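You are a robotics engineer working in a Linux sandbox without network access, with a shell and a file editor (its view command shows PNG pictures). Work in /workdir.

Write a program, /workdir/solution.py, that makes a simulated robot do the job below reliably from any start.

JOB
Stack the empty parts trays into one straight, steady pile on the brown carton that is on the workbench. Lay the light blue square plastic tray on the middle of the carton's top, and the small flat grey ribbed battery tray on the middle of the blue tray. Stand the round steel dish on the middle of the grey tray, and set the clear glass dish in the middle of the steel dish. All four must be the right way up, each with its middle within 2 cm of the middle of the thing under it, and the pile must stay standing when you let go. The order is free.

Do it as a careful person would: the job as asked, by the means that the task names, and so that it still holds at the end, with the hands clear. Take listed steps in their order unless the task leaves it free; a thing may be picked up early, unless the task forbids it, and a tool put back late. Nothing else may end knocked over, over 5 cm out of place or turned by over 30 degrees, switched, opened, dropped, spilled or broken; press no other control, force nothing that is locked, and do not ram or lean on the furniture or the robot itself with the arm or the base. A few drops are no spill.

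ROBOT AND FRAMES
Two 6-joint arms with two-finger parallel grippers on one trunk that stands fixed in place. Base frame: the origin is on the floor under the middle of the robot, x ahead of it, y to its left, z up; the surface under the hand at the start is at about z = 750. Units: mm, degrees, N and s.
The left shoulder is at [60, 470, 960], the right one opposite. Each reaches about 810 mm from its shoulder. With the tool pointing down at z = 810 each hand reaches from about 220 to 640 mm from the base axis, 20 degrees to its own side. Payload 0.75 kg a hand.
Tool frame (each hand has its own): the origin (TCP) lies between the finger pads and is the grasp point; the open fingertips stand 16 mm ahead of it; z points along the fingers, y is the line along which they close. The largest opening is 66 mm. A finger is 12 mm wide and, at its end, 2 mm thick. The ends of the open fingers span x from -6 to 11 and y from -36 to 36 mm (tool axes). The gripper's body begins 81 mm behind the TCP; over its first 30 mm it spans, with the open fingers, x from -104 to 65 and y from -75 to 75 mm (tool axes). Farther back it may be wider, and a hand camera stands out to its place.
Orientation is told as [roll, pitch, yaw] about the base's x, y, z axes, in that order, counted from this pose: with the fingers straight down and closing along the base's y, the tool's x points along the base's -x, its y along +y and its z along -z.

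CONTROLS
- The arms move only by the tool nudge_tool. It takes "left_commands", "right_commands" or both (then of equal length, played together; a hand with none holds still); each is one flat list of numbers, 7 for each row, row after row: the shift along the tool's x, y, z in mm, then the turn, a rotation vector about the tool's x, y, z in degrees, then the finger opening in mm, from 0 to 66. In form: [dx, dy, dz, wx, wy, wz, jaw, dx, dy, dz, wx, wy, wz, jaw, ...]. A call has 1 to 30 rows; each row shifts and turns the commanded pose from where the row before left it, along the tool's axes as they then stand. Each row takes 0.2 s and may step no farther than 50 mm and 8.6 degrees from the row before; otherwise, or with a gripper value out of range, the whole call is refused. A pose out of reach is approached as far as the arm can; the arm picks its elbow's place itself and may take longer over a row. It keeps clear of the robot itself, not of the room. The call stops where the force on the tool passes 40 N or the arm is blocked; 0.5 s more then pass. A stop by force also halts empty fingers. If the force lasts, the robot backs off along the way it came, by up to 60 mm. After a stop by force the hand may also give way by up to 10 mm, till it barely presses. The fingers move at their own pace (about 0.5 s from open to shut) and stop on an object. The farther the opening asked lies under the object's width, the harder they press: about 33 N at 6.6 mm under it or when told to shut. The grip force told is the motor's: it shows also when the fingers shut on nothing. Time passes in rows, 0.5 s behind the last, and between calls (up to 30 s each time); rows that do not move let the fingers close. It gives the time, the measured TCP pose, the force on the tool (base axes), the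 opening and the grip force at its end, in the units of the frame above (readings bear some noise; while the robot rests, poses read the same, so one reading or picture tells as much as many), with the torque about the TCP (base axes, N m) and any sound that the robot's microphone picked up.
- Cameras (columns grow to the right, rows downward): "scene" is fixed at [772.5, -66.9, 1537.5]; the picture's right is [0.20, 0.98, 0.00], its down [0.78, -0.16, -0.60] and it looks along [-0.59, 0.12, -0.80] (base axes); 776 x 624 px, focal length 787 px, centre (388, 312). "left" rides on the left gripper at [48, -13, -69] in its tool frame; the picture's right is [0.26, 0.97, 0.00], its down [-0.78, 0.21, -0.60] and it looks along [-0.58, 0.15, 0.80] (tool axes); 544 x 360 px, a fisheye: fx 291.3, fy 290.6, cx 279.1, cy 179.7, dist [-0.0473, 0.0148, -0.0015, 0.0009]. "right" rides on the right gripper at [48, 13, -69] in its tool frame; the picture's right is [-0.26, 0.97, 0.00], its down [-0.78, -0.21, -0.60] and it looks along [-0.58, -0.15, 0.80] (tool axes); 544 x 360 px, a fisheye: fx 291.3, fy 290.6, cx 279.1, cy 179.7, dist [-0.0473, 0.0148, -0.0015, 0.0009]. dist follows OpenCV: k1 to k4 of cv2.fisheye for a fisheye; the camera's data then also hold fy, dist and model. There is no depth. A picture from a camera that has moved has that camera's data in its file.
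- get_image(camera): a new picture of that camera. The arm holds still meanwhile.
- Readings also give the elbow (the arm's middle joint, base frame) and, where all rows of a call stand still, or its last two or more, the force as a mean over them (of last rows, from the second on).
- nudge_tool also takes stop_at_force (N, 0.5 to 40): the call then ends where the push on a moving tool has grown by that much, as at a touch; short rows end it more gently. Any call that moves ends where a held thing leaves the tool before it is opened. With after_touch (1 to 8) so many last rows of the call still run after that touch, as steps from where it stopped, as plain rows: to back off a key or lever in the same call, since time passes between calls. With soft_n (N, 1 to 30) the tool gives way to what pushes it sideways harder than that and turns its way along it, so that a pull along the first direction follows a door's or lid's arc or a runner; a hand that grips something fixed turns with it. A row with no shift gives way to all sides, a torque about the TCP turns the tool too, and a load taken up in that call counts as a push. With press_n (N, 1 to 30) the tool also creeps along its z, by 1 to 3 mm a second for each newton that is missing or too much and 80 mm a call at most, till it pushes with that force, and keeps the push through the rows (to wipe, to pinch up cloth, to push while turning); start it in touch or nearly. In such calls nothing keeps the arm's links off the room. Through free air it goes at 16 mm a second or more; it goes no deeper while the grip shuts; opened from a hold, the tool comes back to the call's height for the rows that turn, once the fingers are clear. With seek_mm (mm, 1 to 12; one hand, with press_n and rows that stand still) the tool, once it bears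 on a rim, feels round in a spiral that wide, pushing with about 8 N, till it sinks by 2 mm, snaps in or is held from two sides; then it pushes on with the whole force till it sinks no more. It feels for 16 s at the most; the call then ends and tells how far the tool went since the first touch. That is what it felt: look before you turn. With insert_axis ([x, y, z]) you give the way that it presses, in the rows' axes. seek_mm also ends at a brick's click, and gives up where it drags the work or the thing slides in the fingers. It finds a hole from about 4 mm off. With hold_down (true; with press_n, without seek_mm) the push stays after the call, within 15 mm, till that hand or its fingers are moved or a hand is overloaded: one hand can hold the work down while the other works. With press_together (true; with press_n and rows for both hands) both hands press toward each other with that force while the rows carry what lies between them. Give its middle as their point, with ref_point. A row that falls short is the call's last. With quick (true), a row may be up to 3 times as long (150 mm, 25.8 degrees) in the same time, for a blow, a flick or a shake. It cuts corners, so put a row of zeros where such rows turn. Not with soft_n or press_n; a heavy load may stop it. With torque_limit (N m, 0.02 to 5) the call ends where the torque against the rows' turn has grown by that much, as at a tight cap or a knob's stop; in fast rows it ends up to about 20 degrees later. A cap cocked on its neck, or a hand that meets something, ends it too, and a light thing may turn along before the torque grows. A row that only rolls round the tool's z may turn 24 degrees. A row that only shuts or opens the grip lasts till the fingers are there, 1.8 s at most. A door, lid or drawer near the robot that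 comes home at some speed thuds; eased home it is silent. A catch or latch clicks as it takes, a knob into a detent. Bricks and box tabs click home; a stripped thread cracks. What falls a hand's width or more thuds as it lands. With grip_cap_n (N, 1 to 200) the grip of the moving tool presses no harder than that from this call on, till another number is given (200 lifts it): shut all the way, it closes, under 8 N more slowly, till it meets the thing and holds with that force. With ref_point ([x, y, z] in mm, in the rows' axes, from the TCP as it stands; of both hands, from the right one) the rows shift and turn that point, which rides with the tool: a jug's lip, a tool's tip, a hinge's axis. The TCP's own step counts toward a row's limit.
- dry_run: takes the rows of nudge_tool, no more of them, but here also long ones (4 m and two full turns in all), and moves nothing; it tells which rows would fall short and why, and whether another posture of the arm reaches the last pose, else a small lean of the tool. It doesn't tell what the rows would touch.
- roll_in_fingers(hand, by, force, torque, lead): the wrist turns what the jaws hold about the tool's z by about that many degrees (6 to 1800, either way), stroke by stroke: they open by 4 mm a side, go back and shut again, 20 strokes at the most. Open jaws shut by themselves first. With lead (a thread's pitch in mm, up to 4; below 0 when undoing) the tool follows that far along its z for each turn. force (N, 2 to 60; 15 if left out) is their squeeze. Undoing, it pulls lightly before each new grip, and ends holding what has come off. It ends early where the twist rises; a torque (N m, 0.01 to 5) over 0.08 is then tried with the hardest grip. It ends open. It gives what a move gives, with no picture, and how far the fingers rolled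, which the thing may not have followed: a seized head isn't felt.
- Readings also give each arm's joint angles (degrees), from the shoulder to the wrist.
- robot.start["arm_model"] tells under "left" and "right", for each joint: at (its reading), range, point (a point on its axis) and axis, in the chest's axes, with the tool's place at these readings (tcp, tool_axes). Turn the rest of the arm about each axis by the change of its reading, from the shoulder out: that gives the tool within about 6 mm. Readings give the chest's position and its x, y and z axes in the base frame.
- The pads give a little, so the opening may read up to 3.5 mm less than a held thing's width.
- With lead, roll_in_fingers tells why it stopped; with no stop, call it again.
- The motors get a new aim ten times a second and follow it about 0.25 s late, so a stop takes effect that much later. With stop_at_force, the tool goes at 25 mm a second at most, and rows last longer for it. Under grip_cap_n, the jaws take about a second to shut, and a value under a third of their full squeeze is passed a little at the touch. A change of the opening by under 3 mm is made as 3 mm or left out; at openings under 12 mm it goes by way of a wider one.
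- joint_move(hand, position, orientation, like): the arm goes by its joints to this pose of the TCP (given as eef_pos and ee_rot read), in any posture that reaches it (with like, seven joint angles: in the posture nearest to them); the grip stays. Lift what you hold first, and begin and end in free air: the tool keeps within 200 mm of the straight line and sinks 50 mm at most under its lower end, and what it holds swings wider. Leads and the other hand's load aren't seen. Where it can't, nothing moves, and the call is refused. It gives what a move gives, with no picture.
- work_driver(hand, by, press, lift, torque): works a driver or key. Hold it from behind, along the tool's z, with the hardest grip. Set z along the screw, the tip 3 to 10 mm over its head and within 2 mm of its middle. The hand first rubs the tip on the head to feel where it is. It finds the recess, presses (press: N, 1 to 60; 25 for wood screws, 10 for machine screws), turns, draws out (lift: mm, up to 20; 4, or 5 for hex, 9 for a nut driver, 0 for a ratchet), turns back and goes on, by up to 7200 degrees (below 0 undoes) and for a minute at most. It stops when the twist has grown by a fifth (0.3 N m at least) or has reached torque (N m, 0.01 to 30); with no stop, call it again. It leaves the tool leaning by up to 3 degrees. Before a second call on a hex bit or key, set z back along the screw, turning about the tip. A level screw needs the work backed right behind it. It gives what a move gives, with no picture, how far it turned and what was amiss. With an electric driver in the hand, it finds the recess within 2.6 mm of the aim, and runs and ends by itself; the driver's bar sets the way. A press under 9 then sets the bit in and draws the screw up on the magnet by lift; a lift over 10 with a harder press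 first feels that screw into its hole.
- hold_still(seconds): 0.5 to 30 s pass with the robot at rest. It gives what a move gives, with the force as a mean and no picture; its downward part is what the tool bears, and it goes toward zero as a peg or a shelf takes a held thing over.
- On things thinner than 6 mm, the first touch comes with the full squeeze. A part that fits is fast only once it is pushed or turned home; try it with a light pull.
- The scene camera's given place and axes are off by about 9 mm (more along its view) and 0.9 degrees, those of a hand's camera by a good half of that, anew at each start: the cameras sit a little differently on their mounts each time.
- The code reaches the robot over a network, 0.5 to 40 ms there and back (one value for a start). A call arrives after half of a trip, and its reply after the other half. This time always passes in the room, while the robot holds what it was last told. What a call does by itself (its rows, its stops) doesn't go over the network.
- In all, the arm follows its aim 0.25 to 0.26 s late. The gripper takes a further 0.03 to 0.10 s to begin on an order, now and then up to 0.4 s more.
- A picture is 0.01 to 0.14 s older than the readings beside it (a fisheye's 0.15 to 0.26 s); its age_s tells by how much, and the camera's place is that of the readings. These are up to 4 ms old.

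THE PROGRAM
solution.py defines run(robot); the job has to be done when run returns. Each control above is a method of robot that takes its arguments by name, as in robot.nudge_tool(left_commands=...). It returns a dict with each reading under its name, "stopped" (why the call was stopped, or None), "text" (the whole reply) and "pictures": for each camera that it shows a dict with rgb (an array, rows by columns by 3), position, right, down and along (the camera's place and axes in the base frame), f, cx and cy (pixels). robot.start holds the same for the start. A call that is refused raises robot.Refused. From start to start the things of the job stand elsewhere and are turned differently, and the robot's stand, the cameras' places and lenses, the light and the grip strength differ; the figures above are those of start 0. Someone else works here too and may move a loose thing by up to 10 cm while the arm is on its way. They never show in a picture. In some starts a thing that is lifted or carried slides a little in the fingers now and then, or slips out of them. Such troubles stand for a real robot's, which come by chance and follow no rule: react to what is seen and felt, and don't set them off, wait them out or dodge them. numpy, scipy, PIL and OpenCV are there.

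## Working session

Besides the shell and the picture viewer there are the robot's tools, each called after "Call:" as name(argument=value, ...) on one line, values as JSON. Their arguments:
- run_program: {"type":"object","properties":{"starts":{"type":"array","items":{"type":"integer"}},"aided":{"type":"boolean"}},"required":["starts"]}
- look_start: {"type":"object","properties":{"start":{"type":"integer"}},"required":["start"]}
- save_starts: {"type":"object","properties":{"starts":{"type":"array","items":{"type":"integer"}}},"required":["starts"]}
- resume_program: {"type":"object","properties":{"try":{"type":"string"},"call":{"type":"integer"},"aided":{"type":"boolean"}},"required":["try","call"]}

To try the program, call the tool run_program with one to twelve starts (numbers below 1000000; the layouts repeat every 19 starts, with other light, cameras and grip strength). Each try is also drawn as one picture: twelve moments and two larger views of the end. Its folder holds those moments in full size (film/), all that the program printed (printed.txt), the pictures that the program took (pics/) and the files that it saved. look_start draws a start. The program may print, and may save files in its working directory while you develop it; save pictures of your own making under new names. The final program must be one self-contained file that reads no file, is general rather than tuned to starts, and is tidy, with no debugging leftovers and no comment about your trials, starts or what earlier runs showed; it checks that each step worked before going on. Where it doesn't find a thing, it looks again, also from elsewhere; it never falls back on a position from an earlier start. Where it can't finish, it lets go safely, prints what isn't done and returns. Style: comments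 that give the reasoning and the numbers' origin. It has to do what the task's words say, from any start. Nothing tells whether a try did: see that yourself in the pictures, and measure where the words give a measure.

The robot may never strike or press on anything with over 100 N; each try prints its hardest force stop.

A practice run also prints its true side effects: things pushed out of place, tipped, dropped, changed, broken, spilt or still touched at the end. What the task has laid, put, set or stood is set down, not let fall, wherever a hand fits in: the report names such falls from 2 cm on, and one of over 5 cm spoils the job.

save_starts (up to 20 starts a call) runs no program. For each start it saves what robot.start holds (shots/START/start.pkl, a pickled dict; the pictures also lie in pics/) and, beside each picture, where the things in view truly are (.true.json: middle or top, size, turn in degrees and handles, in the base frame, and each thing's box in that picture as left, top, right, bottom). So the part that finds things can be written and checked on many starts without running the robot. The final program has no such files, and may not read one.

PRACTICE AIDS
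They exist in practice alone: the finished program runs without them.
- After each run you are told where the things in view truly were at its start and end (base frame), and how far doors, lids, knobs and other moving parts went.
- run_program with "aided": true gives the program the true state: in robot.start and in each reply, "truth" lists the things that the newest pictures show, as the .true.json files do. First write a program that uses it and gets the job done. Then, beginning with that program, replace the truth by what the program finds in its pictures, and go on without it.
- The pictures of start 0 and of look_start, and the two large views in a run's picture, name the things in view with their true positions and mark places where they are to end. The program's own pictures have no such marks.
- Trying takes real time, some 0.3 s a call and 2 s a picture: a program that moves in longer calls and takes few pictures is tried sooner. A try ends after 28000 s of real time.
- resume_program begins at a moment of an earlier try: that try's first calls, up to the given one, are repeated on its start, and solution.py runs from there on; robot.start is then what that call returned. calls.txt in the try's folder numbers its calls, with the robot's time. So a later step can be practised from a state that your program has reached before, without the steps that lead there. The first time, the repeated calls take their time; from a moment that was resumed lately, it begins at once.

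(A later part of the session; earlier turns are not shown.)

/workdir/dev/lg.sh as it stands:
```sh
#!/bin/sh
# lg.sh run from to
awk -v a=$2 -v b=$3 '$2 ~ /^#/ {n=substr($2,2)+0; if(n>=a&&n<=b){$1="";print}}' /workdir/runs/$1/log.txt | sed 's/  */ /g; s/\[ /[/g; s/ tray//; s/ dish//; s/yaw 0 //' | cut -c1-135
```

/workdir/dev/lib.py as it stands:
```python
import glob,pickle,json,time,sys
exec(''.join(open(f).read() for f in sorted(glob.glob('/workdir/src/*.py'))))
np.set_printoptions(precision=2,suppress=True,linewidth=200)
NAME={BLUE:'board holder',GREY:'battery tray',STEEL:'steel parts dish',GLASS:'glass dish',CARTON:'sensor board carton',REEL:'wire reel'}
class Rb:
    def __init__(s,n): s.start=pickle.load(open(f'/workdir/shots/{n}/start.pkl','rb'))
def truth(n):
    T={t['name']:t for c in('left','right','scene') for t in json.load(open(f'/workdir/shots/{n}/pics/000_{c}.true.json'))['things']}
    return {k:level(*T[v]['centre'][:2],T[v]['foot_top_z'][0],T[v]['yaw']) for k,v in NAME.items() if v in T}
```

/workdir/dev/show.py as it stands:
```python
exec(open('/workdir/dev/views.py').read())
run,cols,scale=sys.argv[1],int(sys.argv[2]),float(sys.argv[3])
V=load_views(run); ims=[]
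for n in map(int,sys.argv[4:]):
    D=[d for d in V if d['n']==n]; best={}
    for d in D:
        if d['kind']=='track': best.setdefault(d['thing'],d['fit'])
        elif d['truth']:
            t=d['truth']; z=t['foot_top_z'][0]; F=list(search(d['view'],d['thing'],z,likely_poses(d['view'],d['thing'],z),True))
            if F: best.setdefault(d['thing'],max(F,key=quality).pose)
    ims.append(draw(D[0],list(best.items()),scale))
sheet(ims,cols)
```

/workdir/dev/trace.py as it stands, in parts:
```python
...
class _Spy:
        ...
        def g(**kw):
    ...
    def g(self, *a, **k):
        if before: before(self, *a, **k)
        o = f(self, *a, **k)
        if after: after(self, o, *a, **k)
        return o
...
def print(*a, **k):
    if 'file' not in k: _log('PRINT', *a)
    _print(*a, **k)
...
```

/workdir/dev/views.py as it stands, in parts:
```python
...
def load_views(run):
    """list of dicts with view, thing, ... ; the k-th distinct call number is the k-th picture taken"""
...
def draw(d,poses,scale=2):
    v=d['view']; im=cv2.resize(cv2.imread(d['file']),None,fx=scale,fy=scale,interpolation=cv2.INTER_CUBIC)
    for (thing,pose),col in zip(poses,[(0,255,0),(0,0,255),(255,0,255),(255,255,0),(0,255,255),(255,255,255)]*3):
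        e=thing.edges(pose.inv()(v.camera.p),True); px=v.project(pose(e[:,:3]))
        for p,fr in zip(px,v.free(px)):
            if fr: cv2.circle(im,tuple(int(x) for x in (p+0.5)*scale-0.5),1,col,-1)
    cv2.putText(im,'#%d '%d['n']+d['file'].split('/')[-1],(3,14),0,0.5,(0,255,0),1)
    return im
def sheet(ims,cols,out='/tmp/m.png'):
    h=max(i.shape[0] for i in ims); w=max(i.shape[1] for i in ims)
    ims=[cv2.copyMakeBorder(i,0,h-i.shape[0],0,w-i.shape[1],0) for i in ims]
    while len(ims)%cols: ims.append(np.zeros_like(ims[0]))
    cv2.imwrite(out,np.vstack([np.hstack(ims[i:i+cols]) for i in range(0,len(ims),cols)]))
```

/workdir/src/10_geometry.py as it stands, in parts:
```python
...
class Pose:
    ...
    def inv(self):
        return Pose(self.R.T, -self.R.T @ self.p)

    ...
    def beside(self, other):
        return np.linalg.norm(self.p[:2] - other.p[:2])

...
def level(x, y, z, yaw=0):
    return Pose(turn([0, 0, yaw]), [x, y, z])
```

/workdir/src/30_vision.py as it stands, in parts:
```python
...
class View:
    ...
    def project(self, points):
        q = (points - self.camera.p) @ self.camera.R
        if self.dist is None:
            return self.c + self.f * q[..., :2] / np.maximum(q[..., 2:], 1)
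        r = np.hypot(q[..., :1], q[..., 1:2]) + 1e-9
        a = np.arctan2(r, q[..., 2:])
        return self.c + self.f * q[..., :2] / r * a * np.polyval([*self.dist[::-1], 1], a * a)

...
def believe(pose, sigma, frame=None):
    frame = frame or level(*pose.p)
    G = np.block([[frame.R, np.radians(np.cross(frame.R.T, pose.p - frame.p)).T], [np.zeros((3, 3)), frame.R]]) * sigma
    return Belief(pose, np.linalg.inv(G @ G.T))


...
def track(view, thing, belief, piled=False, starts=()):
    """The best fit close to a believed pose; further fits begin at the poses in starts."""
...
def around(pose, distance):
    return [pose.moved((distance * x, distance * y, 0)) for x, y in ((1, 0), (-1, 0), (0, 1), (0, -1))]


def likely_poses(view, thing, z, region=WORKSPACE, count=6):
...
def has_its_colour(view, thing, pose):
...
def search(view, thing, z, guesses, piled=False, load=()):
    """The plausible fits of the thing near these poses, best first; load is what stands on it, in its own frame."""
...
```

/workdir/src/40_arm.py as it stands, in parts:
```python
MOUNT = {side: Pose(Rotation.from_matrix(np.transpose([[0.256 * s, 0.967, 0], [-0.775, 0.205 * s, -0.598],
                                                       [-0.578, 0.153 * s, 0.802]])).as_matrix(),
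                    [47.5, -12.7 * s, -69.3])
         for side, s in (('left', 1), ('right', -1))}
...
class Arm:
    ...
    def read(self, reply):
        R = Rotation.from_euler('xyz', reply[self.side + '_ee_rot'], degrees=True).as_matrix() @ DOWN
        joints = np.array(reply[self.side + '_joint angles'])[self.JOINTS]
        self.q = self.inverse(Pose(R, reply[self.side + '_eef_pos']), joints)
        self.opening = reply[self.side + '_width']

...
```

```bash
cd /workdir; python3 dev/sum.py 015; grep -h vantage runs/015_start4/log.txt runs/015_start12/log.txt
```

```text
== 015_start4 289 #173 cpu 74
    #39 PRINT Trouble: the blue tray does not go down onto its seat.
    #39 set_aside
   #41 blue left 3.0 lean 5 | looks 5 rel [-1.3 -9.9] tilt 0.3/1 | tracbl 0.76 holdbl 0.80 tracca 0.42 sighca 0.74
   #70 blue left 3.0 lean 5 | looks 3 rel [0.3 0. ] tilt 0.4/1 | tracbl 0.78 holdbl 0.83 tracca 0.68
    #97 slid from 0.59 hold* grey tray 0.69 0.69 s1 [ 1.6 0. -1.9 -0.9 -3.4 0. ] err [18.4 -2.1 -1.2] yaw -1 tilt 3.7/1 sp0.5
   #102 grey left 1.3 lean 5 | looks 3 rel [ 2.2 -0.9] tilt 0.1/3 | tracgr 0.73 holdgr 0.59 tracbl 0.78
    #126 slid from 0.82 hold+ steel dish 0.88 0.49 s1 [ 3.1 -2.5 -1.9 -0.9 0.1 0.5] err [-3.4 -3.3 -0.2] yaw 0 tilt 1.0/0 sp1.5
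   #133 steel right 2.7 lean 5 | looks 3 rel [1.3 2.5] tilt 0.2/2 | tracst 0.82 holdst 0.74 tracbl 0.80
   #164 glass left 0.3 lean 5 | looks 3 rel [1.4 1.2] tilt 0.3/2 | tracgl 0.76 holdgl 0.75 tracbl 0.81 tracst 0.55
   END blue 4 z800.0 t0 grey 5 z809.0 t0 steel 1 z817.5 t0 glass 0 z832.0 t1
== 015_start12 211 #136 cpu 50
   #26 blue left 3.8 lean 5 | looks 3 rel [ 0.  -0.3] tilt 0.2/0 | tracbl 0.75 holdbl 0.86 tracca 0.57
   #56 grey right 3.1 lean 22 | looks 3 rel [0.6 0.5] tilt 0.3/0 | tracgr 0.74 holdgr 0.71 tracbl 0.83
   #92 steel right 0.7 lean 5 | looks 3 rel [2.  0.7] tilt 0.6/0 | tracst 0.82 holdst 0.80 tracbl 0.82
   #127 glass left 0.3 lean 5 | looks 3 rel [0.8 0.4] tilt 0.1/1 | tracgl 0.77 holdgl 0.76 tracbl 0.88 tracst 0.58
   END blue 2 z800.0 t0 grey 6 z809.0 t0 steel 1 z817.5 t0 glass 0 z832.0 t0
== 015_start13 245 #155 cpu 62
   #28 blue left 4.1 lean 22 | looks 3 rel [-0.3 -0.2] tilt 0.7/1 | tracbl 0.76 holdbl 0.70 tracca 0.65
    #44 PRINT Trouble: the grey tray is no longer under the hand.
   #72 grey right 3.0 lean 22 | looks 3 rel [0.3 0.1] tilt 0.2/0 | tracgr 0.74 holdgr 0.72 tracbl 0.78
    #98 slid from 0.58 hold* steel dish 0.86 0.60 s3 [ 2.1 -1. -6.8 0.1 0.9 -0. ] err [12.6 0.6 -0.2] yaw 0 tilt 0.4/1 sp1.4
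   #106 steel right 1.2 lean 5 | looks 3 rel [2.2 0. ] tilt 0.2/1 | tracst 0.81 holdst 0.58 tracbl 0.86
    #138 slid from 0.26 hold* glass dish 0.77 0.48 s2 [ 0.1 -2.6 -4.9 -5.3 0.3 -0.8] err [-1.9 -0.8 -1.5] yaw 0 tilt 4.4/4 sp2.0
   #144 glass left 2.0 lean 22 | looks 3 rel [2.6 0.2] tilt 0.2/1 | tracgl 0.75 holdgl 0.26 tracbl 0.88 tracst 0.54
   END blue 1 z800.0 t0 grey 3 z809.0 t0 steel 3 z817.5 t0 glass 0 z832.0 t2
== 015_start14 349 #206 cpu 91
   #34 blue left 4.5 lean 5 | looks 3 rel [ 0.  -0.1] tilt 0.4/1 | tracbl 0.84 holdbl 0.83 tracca 0.59
   #63 grey left 5.1 lean 35 | looks 3 rel [1.4 0. ] tilt 0.1/0 | tracgr 0.73 holdgr 0.70 tracbl 0.85
   #95 steel right 2.4 lean 14 | looks 3 rel [1.1 0.8] tilt 0.1/1 | tracst 0.81 holdst 0.71 tracbl 0.84
    #120 PRINT Trouble: the glass dish is no longer under the hand.
    #132 PRINT Trouble: the glass dish is no longer under the hand.
    #144 PRINT Trouble: the glass dish is no longer under the hand.
    #156 PRINT Trouble: the glass dish is no longer under the hand.
    #168 PRINT Trouble: the glass dish is no longer under the hand.
    #180 PRINT Trouble: the glass dish is no longer under the hand.
    #192 PRINT Trouble: the glass dish is no longer under the hand.
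    #204 PRINT Trouble: the glass dish is no longer under the hand.
    #206 PRINT Not done: the glass dish is not on the steel dish.
   END blue 2 z800.0 t0 grey 2 z809.0 t0 steel 4 z817.5 t0
== 015_start16 224 #144 cpu 58
   #29 blue left 3.3 lean 14 | looks 3 rel [0.6 0.6] tilt 0.2/1 | tracbl 0.75 holdbl 0.69 tracca 0.68
   #63 grey right 2.5 lean 22 | looks 3 rel [2.7 0.4] tilt 0.8/1 | tracgr 0.75 holdgr 0.67 tracbl 0.78
   #97 steel right 0.9 lean 5 | looks 3 rel [1.4 0.6] tilt 0.5/1 | tracst 0.82 holdst 0.72 tracbl 0.86
    #128 slid from 0.20 hold* glass dish 0.65 0.58 s5 [-1.3 -2.4 -8.6 -6. 2.1 -0.4] err [0.9 0.2 2.6] yaw 0 tilt 5.8/2 sp1.5
   #135 glass left 1.5 lean 14 | looks 3 rel [ 1.5 -1.1] tilt 0.5/4 | tracgl 0.71 holdgl 0.20 tracbl 0.86 tracst 0.57
   END blue 4 z800.0 t0 grey 4 z809.0 t0 steel 4 z817.5 t0 glass 0 z832.0 t5
== 015_start17 190 #128 cpu 48
    #20 slid from 0.53 hold* blue tray 0.86 0.45 s3 [-0.8 -1.2 -7.2 -2.5 4.1 -0.6] err [-0.7 -2. 1.4] yaw 1 tilt 4.9/5 sp0.8
   #24 blue left 6.2 lean 22 | looks 3 rel [0.1 0.7] tilt 0.2/0 | tracbl 0.83 holdbl 0.53 tracca 0.70
    #57 slid from 0.64 hold+ grey tray 0.71 0.70 s2 [ 3.8 2.9 -1.9 1.2 -0.9 0.1] err [10.7 1.9 -1.9] yaw -0 tilt 1.4/0 sp0.7
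   #60 grey right 3.1 lean 29 | looks 4 rel [3.3 1. ] tilt 0.3/1 | tracgr 0.71 holdgr 0.64 tracbl 0.73
   #89 steel right 2.1 lean 14 | looks 3 rel [1.1 0.3] tilt 0.5/1 | tracst 0.82 holdst 0.82 tracbl 0.80
    #115 slid from 0.79 hold+ glass dish 0.91 0.43 s1 [-0.7 -2.1 -5. -2.2 1.8 -0.5] err [ 0.9 -3.1 1.4] yaw 0 tilt 1.6/1 sp1.9
   #119 glass left 1.7 lean 14 | looks 3 rel [ 1.2 -1. ] tilt 0.2/2 | tracgl 0.81 holdgl 0.76 tracbl 0.78 tracst 0.55
   END blue 3 z800.0 t0 grey 7 z809.0 t0 steel 4 z817.5 t0 glass 0 z832.0 t2
== 015_start18 204 #137 cpu 48
   #23 blue left 5.4 lean 14 | looks 3 rel [0.1 0.1] tilt 0.2/0 | tracbl 0.73 holdbl 0.83 tracca 0.68
   #56 grey right 3.4 lean 29 | looks 3 rel [0.2 0.2] tilt 0.4/0 | tracgr 0.74 holdgr 0.69 tracbl 0.76
   #88 steel right 2.6 lean 22 | looks 3 rel [ 0.  -0.7] tilt 0.6/1 | tracst 0.84 holdst 0.81 tracbl 0.81
   #128 glass left 0.5 lean 5 | looks 4 rel [ 1.7 -0.9] tilt 0.1/1 | tracgl 0.79 holdgl 0.75 tracbl 0.78 tracst 0.56
   END blue 6 z800.0 t0 grey 1 z809.0 t0 steel 1 z817.5 t0 glass 0 z832.0 t0
   30 #18 vantage [-25.   0.  50.]
   40 #23 vantage [-25.   0.  50.]
   52 #27 vantage [-25.   0.  50.]
   63 #31 vantage [-25.   0.  50.]
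   75 #35 vantage [-25.   0.  50.]
  119 #60 vantage [-25.   0.  50.]
  167 #94 vantage [ 0. 25. 50.]
  216 #126 vantage [ 0.  0. 50.]
  264 #155 vantage [ 0.  0. 50.]
   33 #19 vantage [-17.7  17.7  50. ]
   82 #49 vantage [-25.   0.  50.]
  123 #77 vantage [25.  0. 50.]
  182 #116 vantage [ 0.  0. 50.]
```

```bash
cd /workdir && dev/lg.sh 015_start4 4 28 | grep -v 'hold+' | cut -c1-120;  dev/lg.sh 015_start14 112 133 | grep -E 'glass' | cut -c1-130; python3 dev/show.py 015_start4 2 1 20 24; cp /tmp/m.png /tmp/a.png; python3 dev/show.py 015_start14 2 1 118 120; cp /tmp/m.png /tmp/b.png; python3 -c "
import cv2,numpy as np
cv2.imwrite('/tmp/m.png',np.vstack([cv2.imread('/tmp/a.png'),cv2.imread('/tmp/b.png')]))"
```

```text
 #5 sight carton 0.76 1.00 z750 err [6.4 21.1 -8.9] yaw -3 tilt 4.6/0
 #7 sight carton 0.82 1.00 z750 err [9.7 9.2 0. ] yaw -0 tilt 2.0/0 | 0.55 1.00 z750 err [19.8 7. -0.1] yaw -0 tilt 2.0/
 #7 PILE carto [370. 130. 750.] t0
 #9 sight blue 0.84 1.00 z790 err [7.1 0.6 0.4] yaw -0 tilt 0.6/0 | 0.61 1.00 z750 err [41.8 -2.1 -30.4] yaw 89 tilt 0.2
 #9 PLAN blue left 3.0 lean 5 [365. 3. 40. -25.] [425. -5. 50. 57.] goal [379.6 134.2 800. ] -102
 #9 pick
 #12 track blue 0.76 0.66 s2 [2.1 0.8 4.1 0.7 -0. 0.3] err [9.6 1.2 4.1] yaw -0 tilt 0.7/0 sp0.4
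 #14 track blue 0.81 0.63 s0 [0.3 -0.4 1.8 0.2 0.1 -0.1] err [12.2 -0.2 1.8] yaw -0 tilt 0.2/0 sp0.4
 #15 move touch [1. 0. 2.3 -0. -0.3 0.5]
 #16 jaw 0 3.1 24.0 bias [-1.5 -0.4 0.1 3.9 -3.4 -0.2]
 #17 move [-0.4 -0.9 -2.8 -0. 0.7 0.5]
 #18 hold blue 0.88 0.41 s0 [-0.4 -0. 0.2 0.1 0. -0. ] err [11.9 -0.8 0.1] yaw -1 tilt 0.4/0 sp0.4
 #18 vantage [-25. 0. 50.]
 #21 hold blue 0.86 0.41 s0 [-0. 0.4 -0.1 0. 0.2 -0.1] err [14.8 -1.5 -0.5] yaw -1 tilt 0.6/1 sp0.4
 #21 track carton 0.43 0.33 s1 [6.1 0.6 0.1 -0.1 -0.5 -0.4] err [15.5 4.9 0.1] yaw -1 tilt 0.5/0 sp1.6
 #23 sight carton 0.78 1.00 z750 err [10.2 8.2 -5.5] yaw -1 tilt 0.9/0 | 0.53 1.00 z750 err [29.8 1. -9.4] yaw -2 tilt 1
 #23 vantage [-25. 0. 50.]
 #25 hold blue 0.85 0.41 s0 [-0.1 0.4 -0.7 0.1 0.7 -0.1] err [14.6 -1.8 -0.7] yaw -1 tilt 0.4/1 sp0.4
 #25 track carton 0.44 0.33 s1 [5.7 -1.1 0. -0.1 -0.5 0.1] err [16. 7. 0.] yaw -1 tilt 0.5/0 sp1.5
 #27 sight carton 0.76 1.00 z750 err [10.4 8.6 -5. ] yaw -1 tilt 0.9/0 | 0.51 1.00 z750 err [32.8 3.3 -4.9] yaw -4 tilt 
 #27 vantage [-25. 0. 50.]
 #114 sight glass
 #117 sight glass 0.52 1.00 z750 err [259.5 -423.6 8.3] tilt 0.2/0
 #117 PLAN glass right 3.8 lean 35 [464. -50. 39. 91.] [555. 8. 39. -17.] goal [446.4 82.8 831. ] 99
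 #120 track glass 0.25 0.93 s7 [9.3 15.9 0.2 -0.1 -0. 0. ] err [268.9 -407.7 0.2] tilt 0.1/0 sp1.6
 #120 PRINT Trouble: the glass is no longer under the hand.
 #120 PLAN glass right 3.8 lean 35 [464. -50. 39. 91.] [555. 8. 39. -17.] goal [446.4 82.8 831. ] 99
 #126 sight glass
 #129 sight glass 0.52 1.00 z750 err [260.4 -424.2 7.6] tilt 0.2/0
 #129 PLAN glass right 3.8 lean 35 [465. -50. 39. 91.] [555. 8. 39. -17.] goal [446. 83.3 831. ] 99
 #132 track glass 0.24 0.94 s7 [8.7 16.1 -0.2 -0.1 -0. 0. ] err [269.1 -408. -0.2] tilt 0.1/0 sp1.6
 #132 PRINT Trouble: the glass is no longer under the hand.
 #132 PLAN glass right 3.8 lean 35 [465. -50. 39. 91.] [555. 8. 39. -17.] goal [446. 83.3 831. ] 99Traceback (most recent call last):
  File "/workdir/dev/show.py", line 11, in <module>
    ims.append(draw(D[0],list(best.items()),scale))
                    ~^^^
IndexError: list index out of range
Traceback (most recent call last):
  File "/workdir/dev/show.py", line 11, in <module>
    ims.append(draw(D[0],list(best.items()),scale))
                    ~^^^
IndexError: list index out of range
```

View /tmp/m.png

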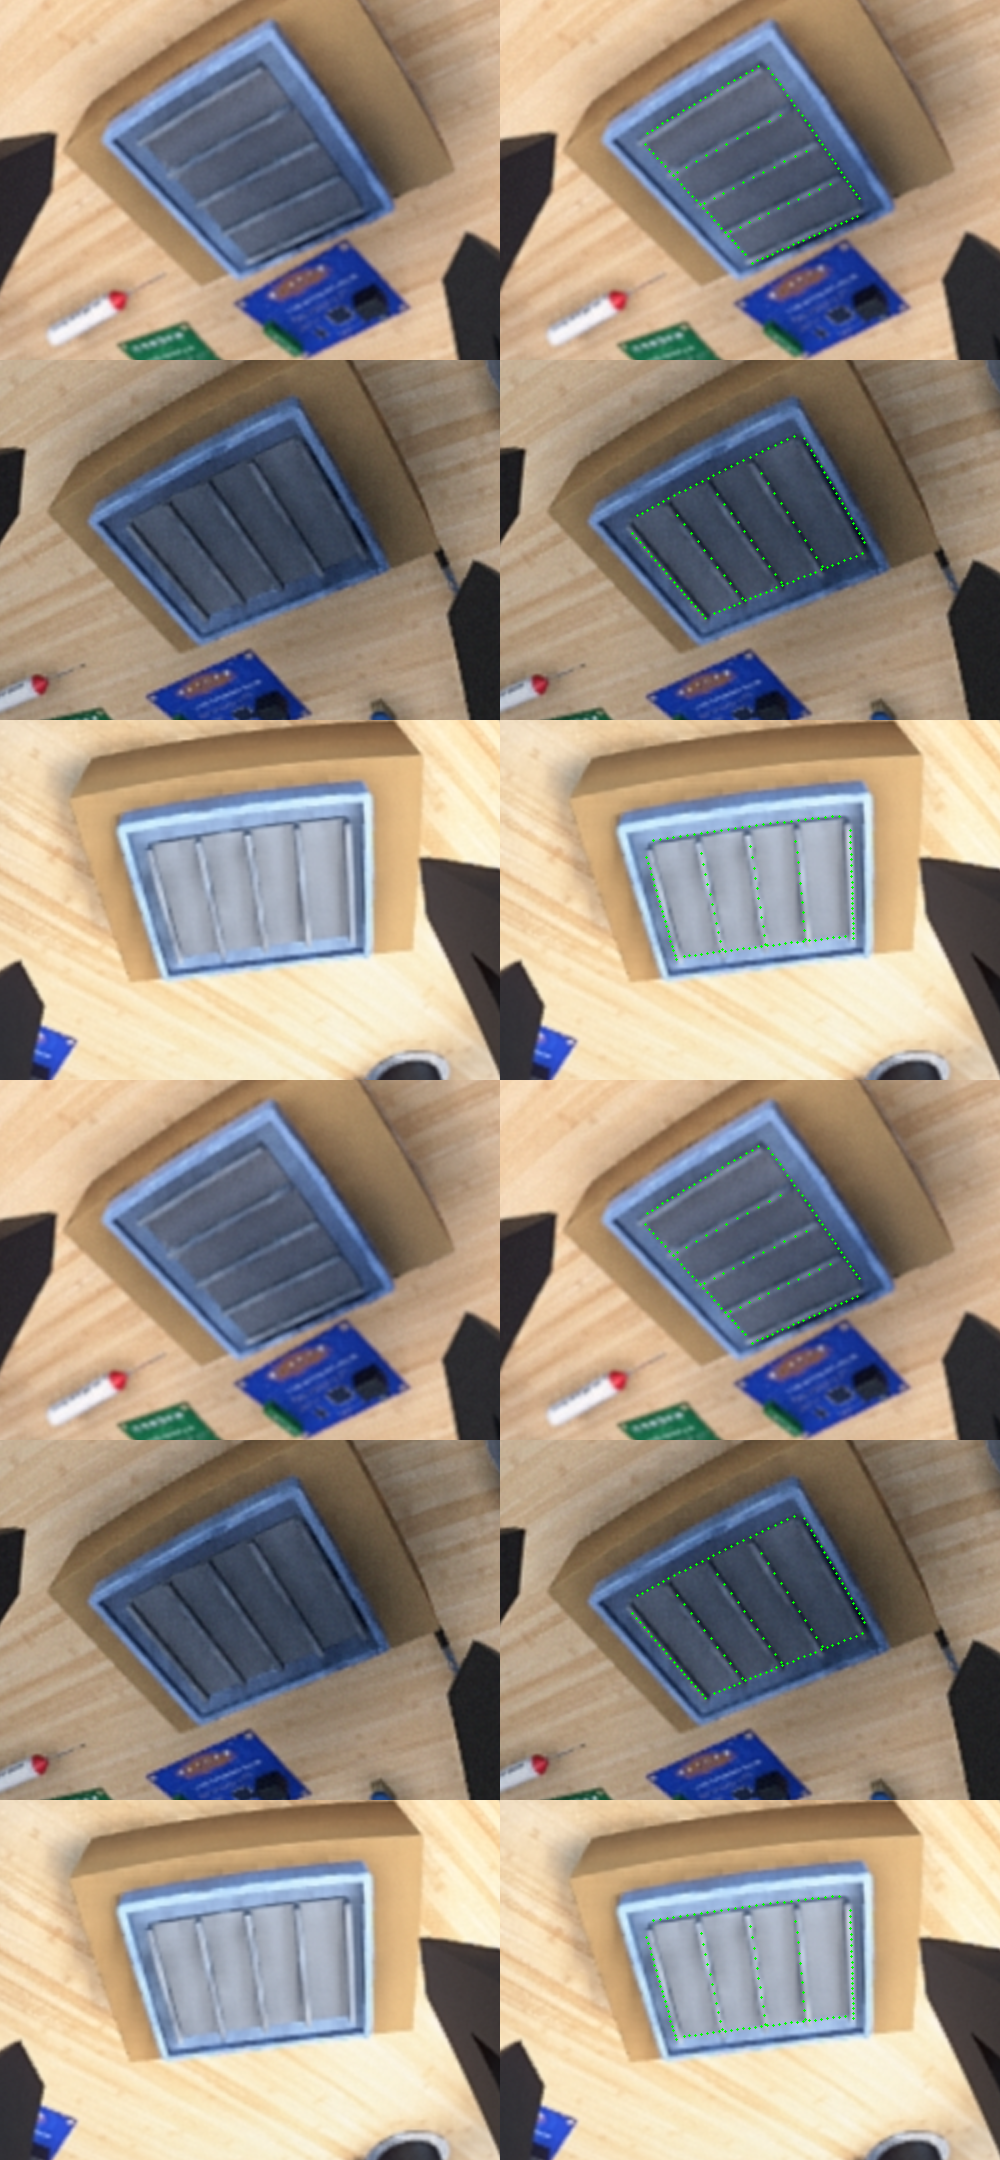

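```bash
cd /workdir && cat > dev/show.py <<'EOF'
"""show.py cols scale run:call,call ... ; first call at or after each number"""
exec(open('/workdir/dev/views.py').read())
cols,scale=int(sys.argv[1]),float(sys.argv[2]); ims=[]
for arg in sys.argv[3:]:
    run,calls=arg.split(':'); V=load_views(run)
    for n in map(int,calls.split(',')):
        n=min(d['n'] for d in V if d['n']>=n); D=[d for d in V if d['n']==n]; best={}
        for d in D:
            if d['kind']=='track': best.setdefault(d['thing'],d['fit'])
            elif d['truth']:
                z=d['truth']['foot_top_z'][0]; F=list(search(d['view'],d['thing'],z,list(likely_poses(d['view'],d['thing'],z))))
                if F: best.setdefault(d['thing'],max(F,key=quality).pose)
        im=draw(D[0],list(best.items()),scale); ims.append(cv2.resize(im,None,fx=360*scale/im.shape[0],fy=360*scale/im.shape[0],interpolation=cv2.INTER_AREA) if D[0]['side']=='scene' else im)
sheet(ims,cols)
EOF
rm /tmp/m.png; python3 dev/show.py 2 1.2 015_start4:21,25 015_start14:3,114,117,120; dev/lg.sh 015_start14 0 14 | grep glass | cut -c1-100
```

```text
 #3 sight glass
 #5 sight glass
 #8 sight glass 0.55 1.00 z750 err [215.2 -440.3 18.8] tilt 0.6/0
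```

View /tmp/m.png

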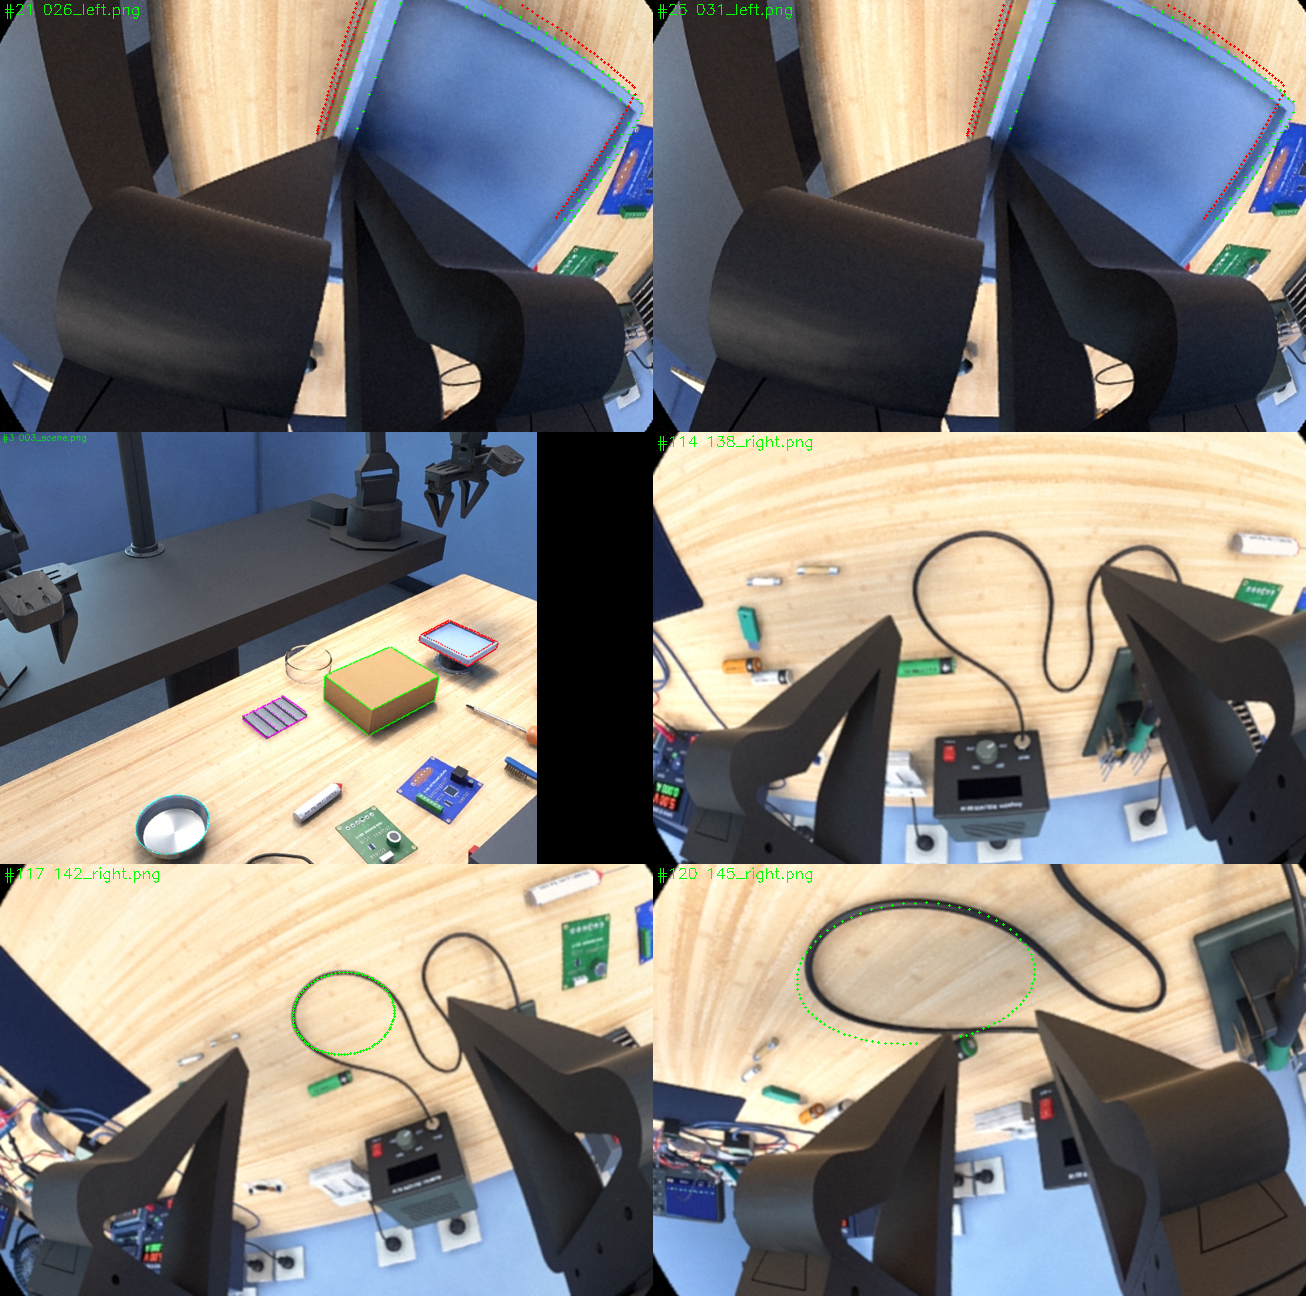

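```bash
cd /workdir && cat > dev/t11.py <<'EOF'
exec(open('/workdir/dev/views.py').read())
V=load_views('015_start14'); ims=[]
for d in V:
    if d['n'] in (3,5,8) and d['thing'] is GLASS:
        v=d['view']; T=level(301,45,750); f=track(v,GLASS,believe(T,(15,15,8,.7,.7,5)),False,around(T,15))
        print(d['n'],'%.2f %.2f'%(f.score,f.seen),f.pose.p,has_its_colour(v,GLASS,f.pose),[int(g.beside(f.pose)) for g in likely_poses(v,GLASS,750)])
        im=draw(d,[],2 if d['n']==3 else 1.2)
        if d['n']==3:
            c=(v.project(T.p)*2).astype(int); im=im[c[1]-216:c[1]+216,c[0]-326:c[0]+326]
        ims.append(im)
sheet(ims,2)
EOF
python3 dev/t11.py
```

```text
3 0.46 1.00 [328.42  40.68 747.1 ] True [404, 5, 418, 432, 334, 174]
5 0.59 0.61 [302.8   41.22 749.46] True [246, 456, 403, 287, 456, 396]
8 0.61 0.38 [317.56  24.25 745.3 ] True [392, 486, 271, 379, 491, 396]
```

View /tmp/m.png

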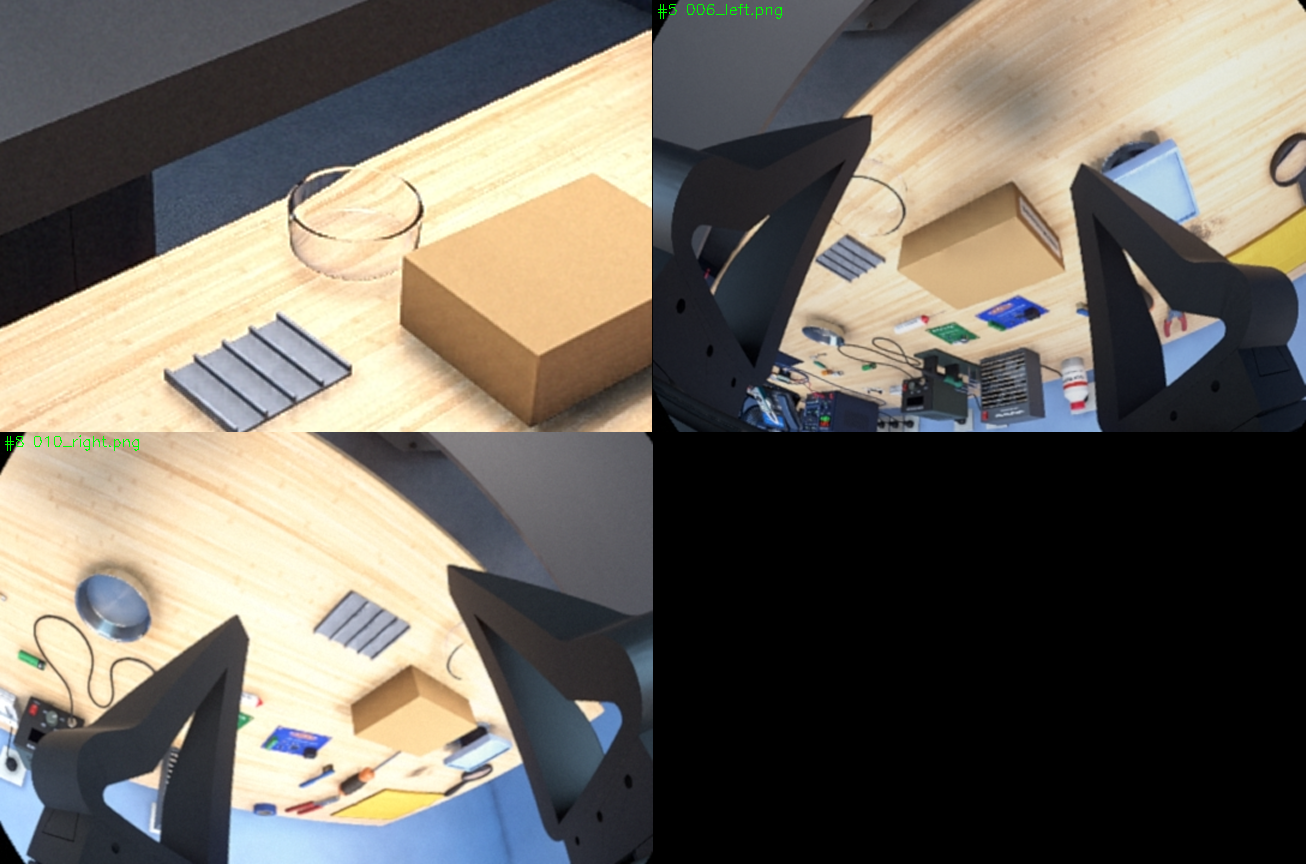

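```bash
cd /workdir && cat > dev/t12.py <<'EOF'
"""true offset of the held thing from its final place: at last line-up look, after lowering; in tool axes"""
exec(open('/workdir/dev/views.py').read())
import os,re
np.set_printoptions(precision=1,suppress=True)
for thing in (GREY,BLUE):
  for run in sorted(os.listdir('runs')):
    if run[:3] not in sys.argv[1].split(','): continue
    V=load_views(run); L=open(f'runs/{run}/log.txt').read()
    lowers=[int(x) for x in re.findall(r'#(\d+) lower',L)]
    for n in lowers:
        a=[d for d in V if d['n']==n and d['kind']=='track' and d['thing'] is thing and d['role']=='hold']
        if not a or not a[0]['truth']: continue
        b=[d for d in V if d['n']>n and d['thing'] is thing and d['truth']]
        c=[d for d in b if d.get('role')!='hold' and d['n']>b[0]['n']]
        u=[d for d in V if d['n']>=n and d['thing'] is thing.under and d['truth']][0]['truth']['centre']
        if not c: continue
        R=(a[0]['view'].camera@MOUNT[a[0]['side']].inv()).R; X=-R[:2,0]/np.linalg.norm(R[:2,0]); M=np.array([X,[-X[1],X[0]]])
        P=[np.array(d['truth']['centre']) for d in (a[0],b[0],c[0])]
        print(thing.name[:4],run[4:],a[0]['side'][0],'lean%3.0f'%np.degrees(np.arccos(-R[2,2])),'h%3.0f'%(P[0][2]-P[2][2]),'lined',M@(P[0][:2]-u[:2]),'lowering',M@(P[1]-P[0])[:2],'release',M@(P[2]-P[1])[:2],'tilt',b[0]['truth']['tilt'],'dz',P[1][2]-P[2][2])
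EOF
python3 dev/t12.py 014,015
```

```text
grey start10 l lean 28 h  8 lined [-2.  -0.4] lowering [1.  0.2] release [-1.7  3.7] tilt 0 dz 0.0
grey start11 r lean  5 h 11 lined [ 1.  -0.1] lowering [-0.9  1.1] release [0. 0.] tilt 0 dz 0.0
grey start2 r lean 30 h  9 lined [-2.2  0.2] lowering [1.  1.7] release [-0.5 -0.9] tilt 1 dz 1.0
grey start6 r lean 22 h  9 lined [-2.1  0.9] lowering [0.8 0.7] release [-0.1 -1.4] tilt 0 dz 0.0
grey start7 r lean 26 h 11 lined [ 1. -1.] lowering [0. 0.] release [-1.9  2.1] tilt 0 dz 0.0
grey start12 r lean 22 h 10 lined [-2.  1.] lowering [ 1. -1.] release [-2.  6.] tilt 0 dz 0.0
grey start13 r lean 22 h 10 lined [-1.2 -0.7] lowering [1.7 2.7] release [-0.2 -1. ] tilt 1 dz 1.0
grey start14 l lean 35 h 10 lined [-3.1  0.8] lowering [ 1.1 -0.9] release [-0.1  1. ] tilt 0 dz 0.0
grey start16 r lean 26 h  8 lined [-4.1  0. ] lowering [2.7 2.4] release [1.2 0.7] tilt 2 dz 2.0
grey start17 r lean 27 h 11 lined [-4.3  1.3] lowering [0.7 0.7] release [-4.3  2.7] tilt 0 dz 0.0
grey start18 r lean 29 h 12 lined [-0.   1.4] lowering [1.4 0. ] release [-0.7 -0.7] tilt 1 dz 0.0
grey start4 l lean  2 h 12 lined [-2.  -0.4] lowering [ 1.2 -0.8] release [0. 0.] tilt 3 dz 2.0
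blue start10 l lean  5 h  5 lined [-1.  -0.2] lowering [0. 0.] release [ 0.2 -1. ] tilt 0 dz 0.0
blue start11 l lean  5 h  4 lined [-1.   0.1] lowering [ 1.  -0.1] release [-0.6  4.1] tilt 0 dz 0.0
blue start2 l lean 29 h  6 lined [0. 0.] lowering [ 0.9 -0.5] release [-1.9  4.6] tilt 0 dz 0.0Traceback (most recent call last):
  File "/workdir/dev/t12.py", line 15, in <module>
    u=[d for d in V if d['n']>=n and d['thing'] is thing.under and d['truth']][0]['truth']['centre']
      ~~~~~~~~~~~~~~~~~~~~~~~~~~~~~~~~~~~~~~~~~~~~~~~~~~~~~~~~~~~~~~~~~~~~~~~~^^^
IndexError: list index out of range
```

```bash
cd /workdir && ls runs/015_start12 && sed -n '56,62p' runs/015_start12/calls.txt | cut -c1-400; ls runs/015_start12/pics | wc -l; ls runs/015_start12/pics | head -8
```

```text
calls.txt
film
film.png
log.txt
pics
printed.txt
solution.py
views.pkl
56 90.9 s get_image
57 92.3 s nudge_tool
58 92.4 s get_image
59 93.6 s nudge_tool
60 95.3 s nudge_tool
61 97.1 s nudge_tool
62 98.0 s nudge_tool
90
000_left.json
000_left.png
000_right.json
000_right.png
000_scene.json
000_scene.png
003_scene.json
003_scene.png
```

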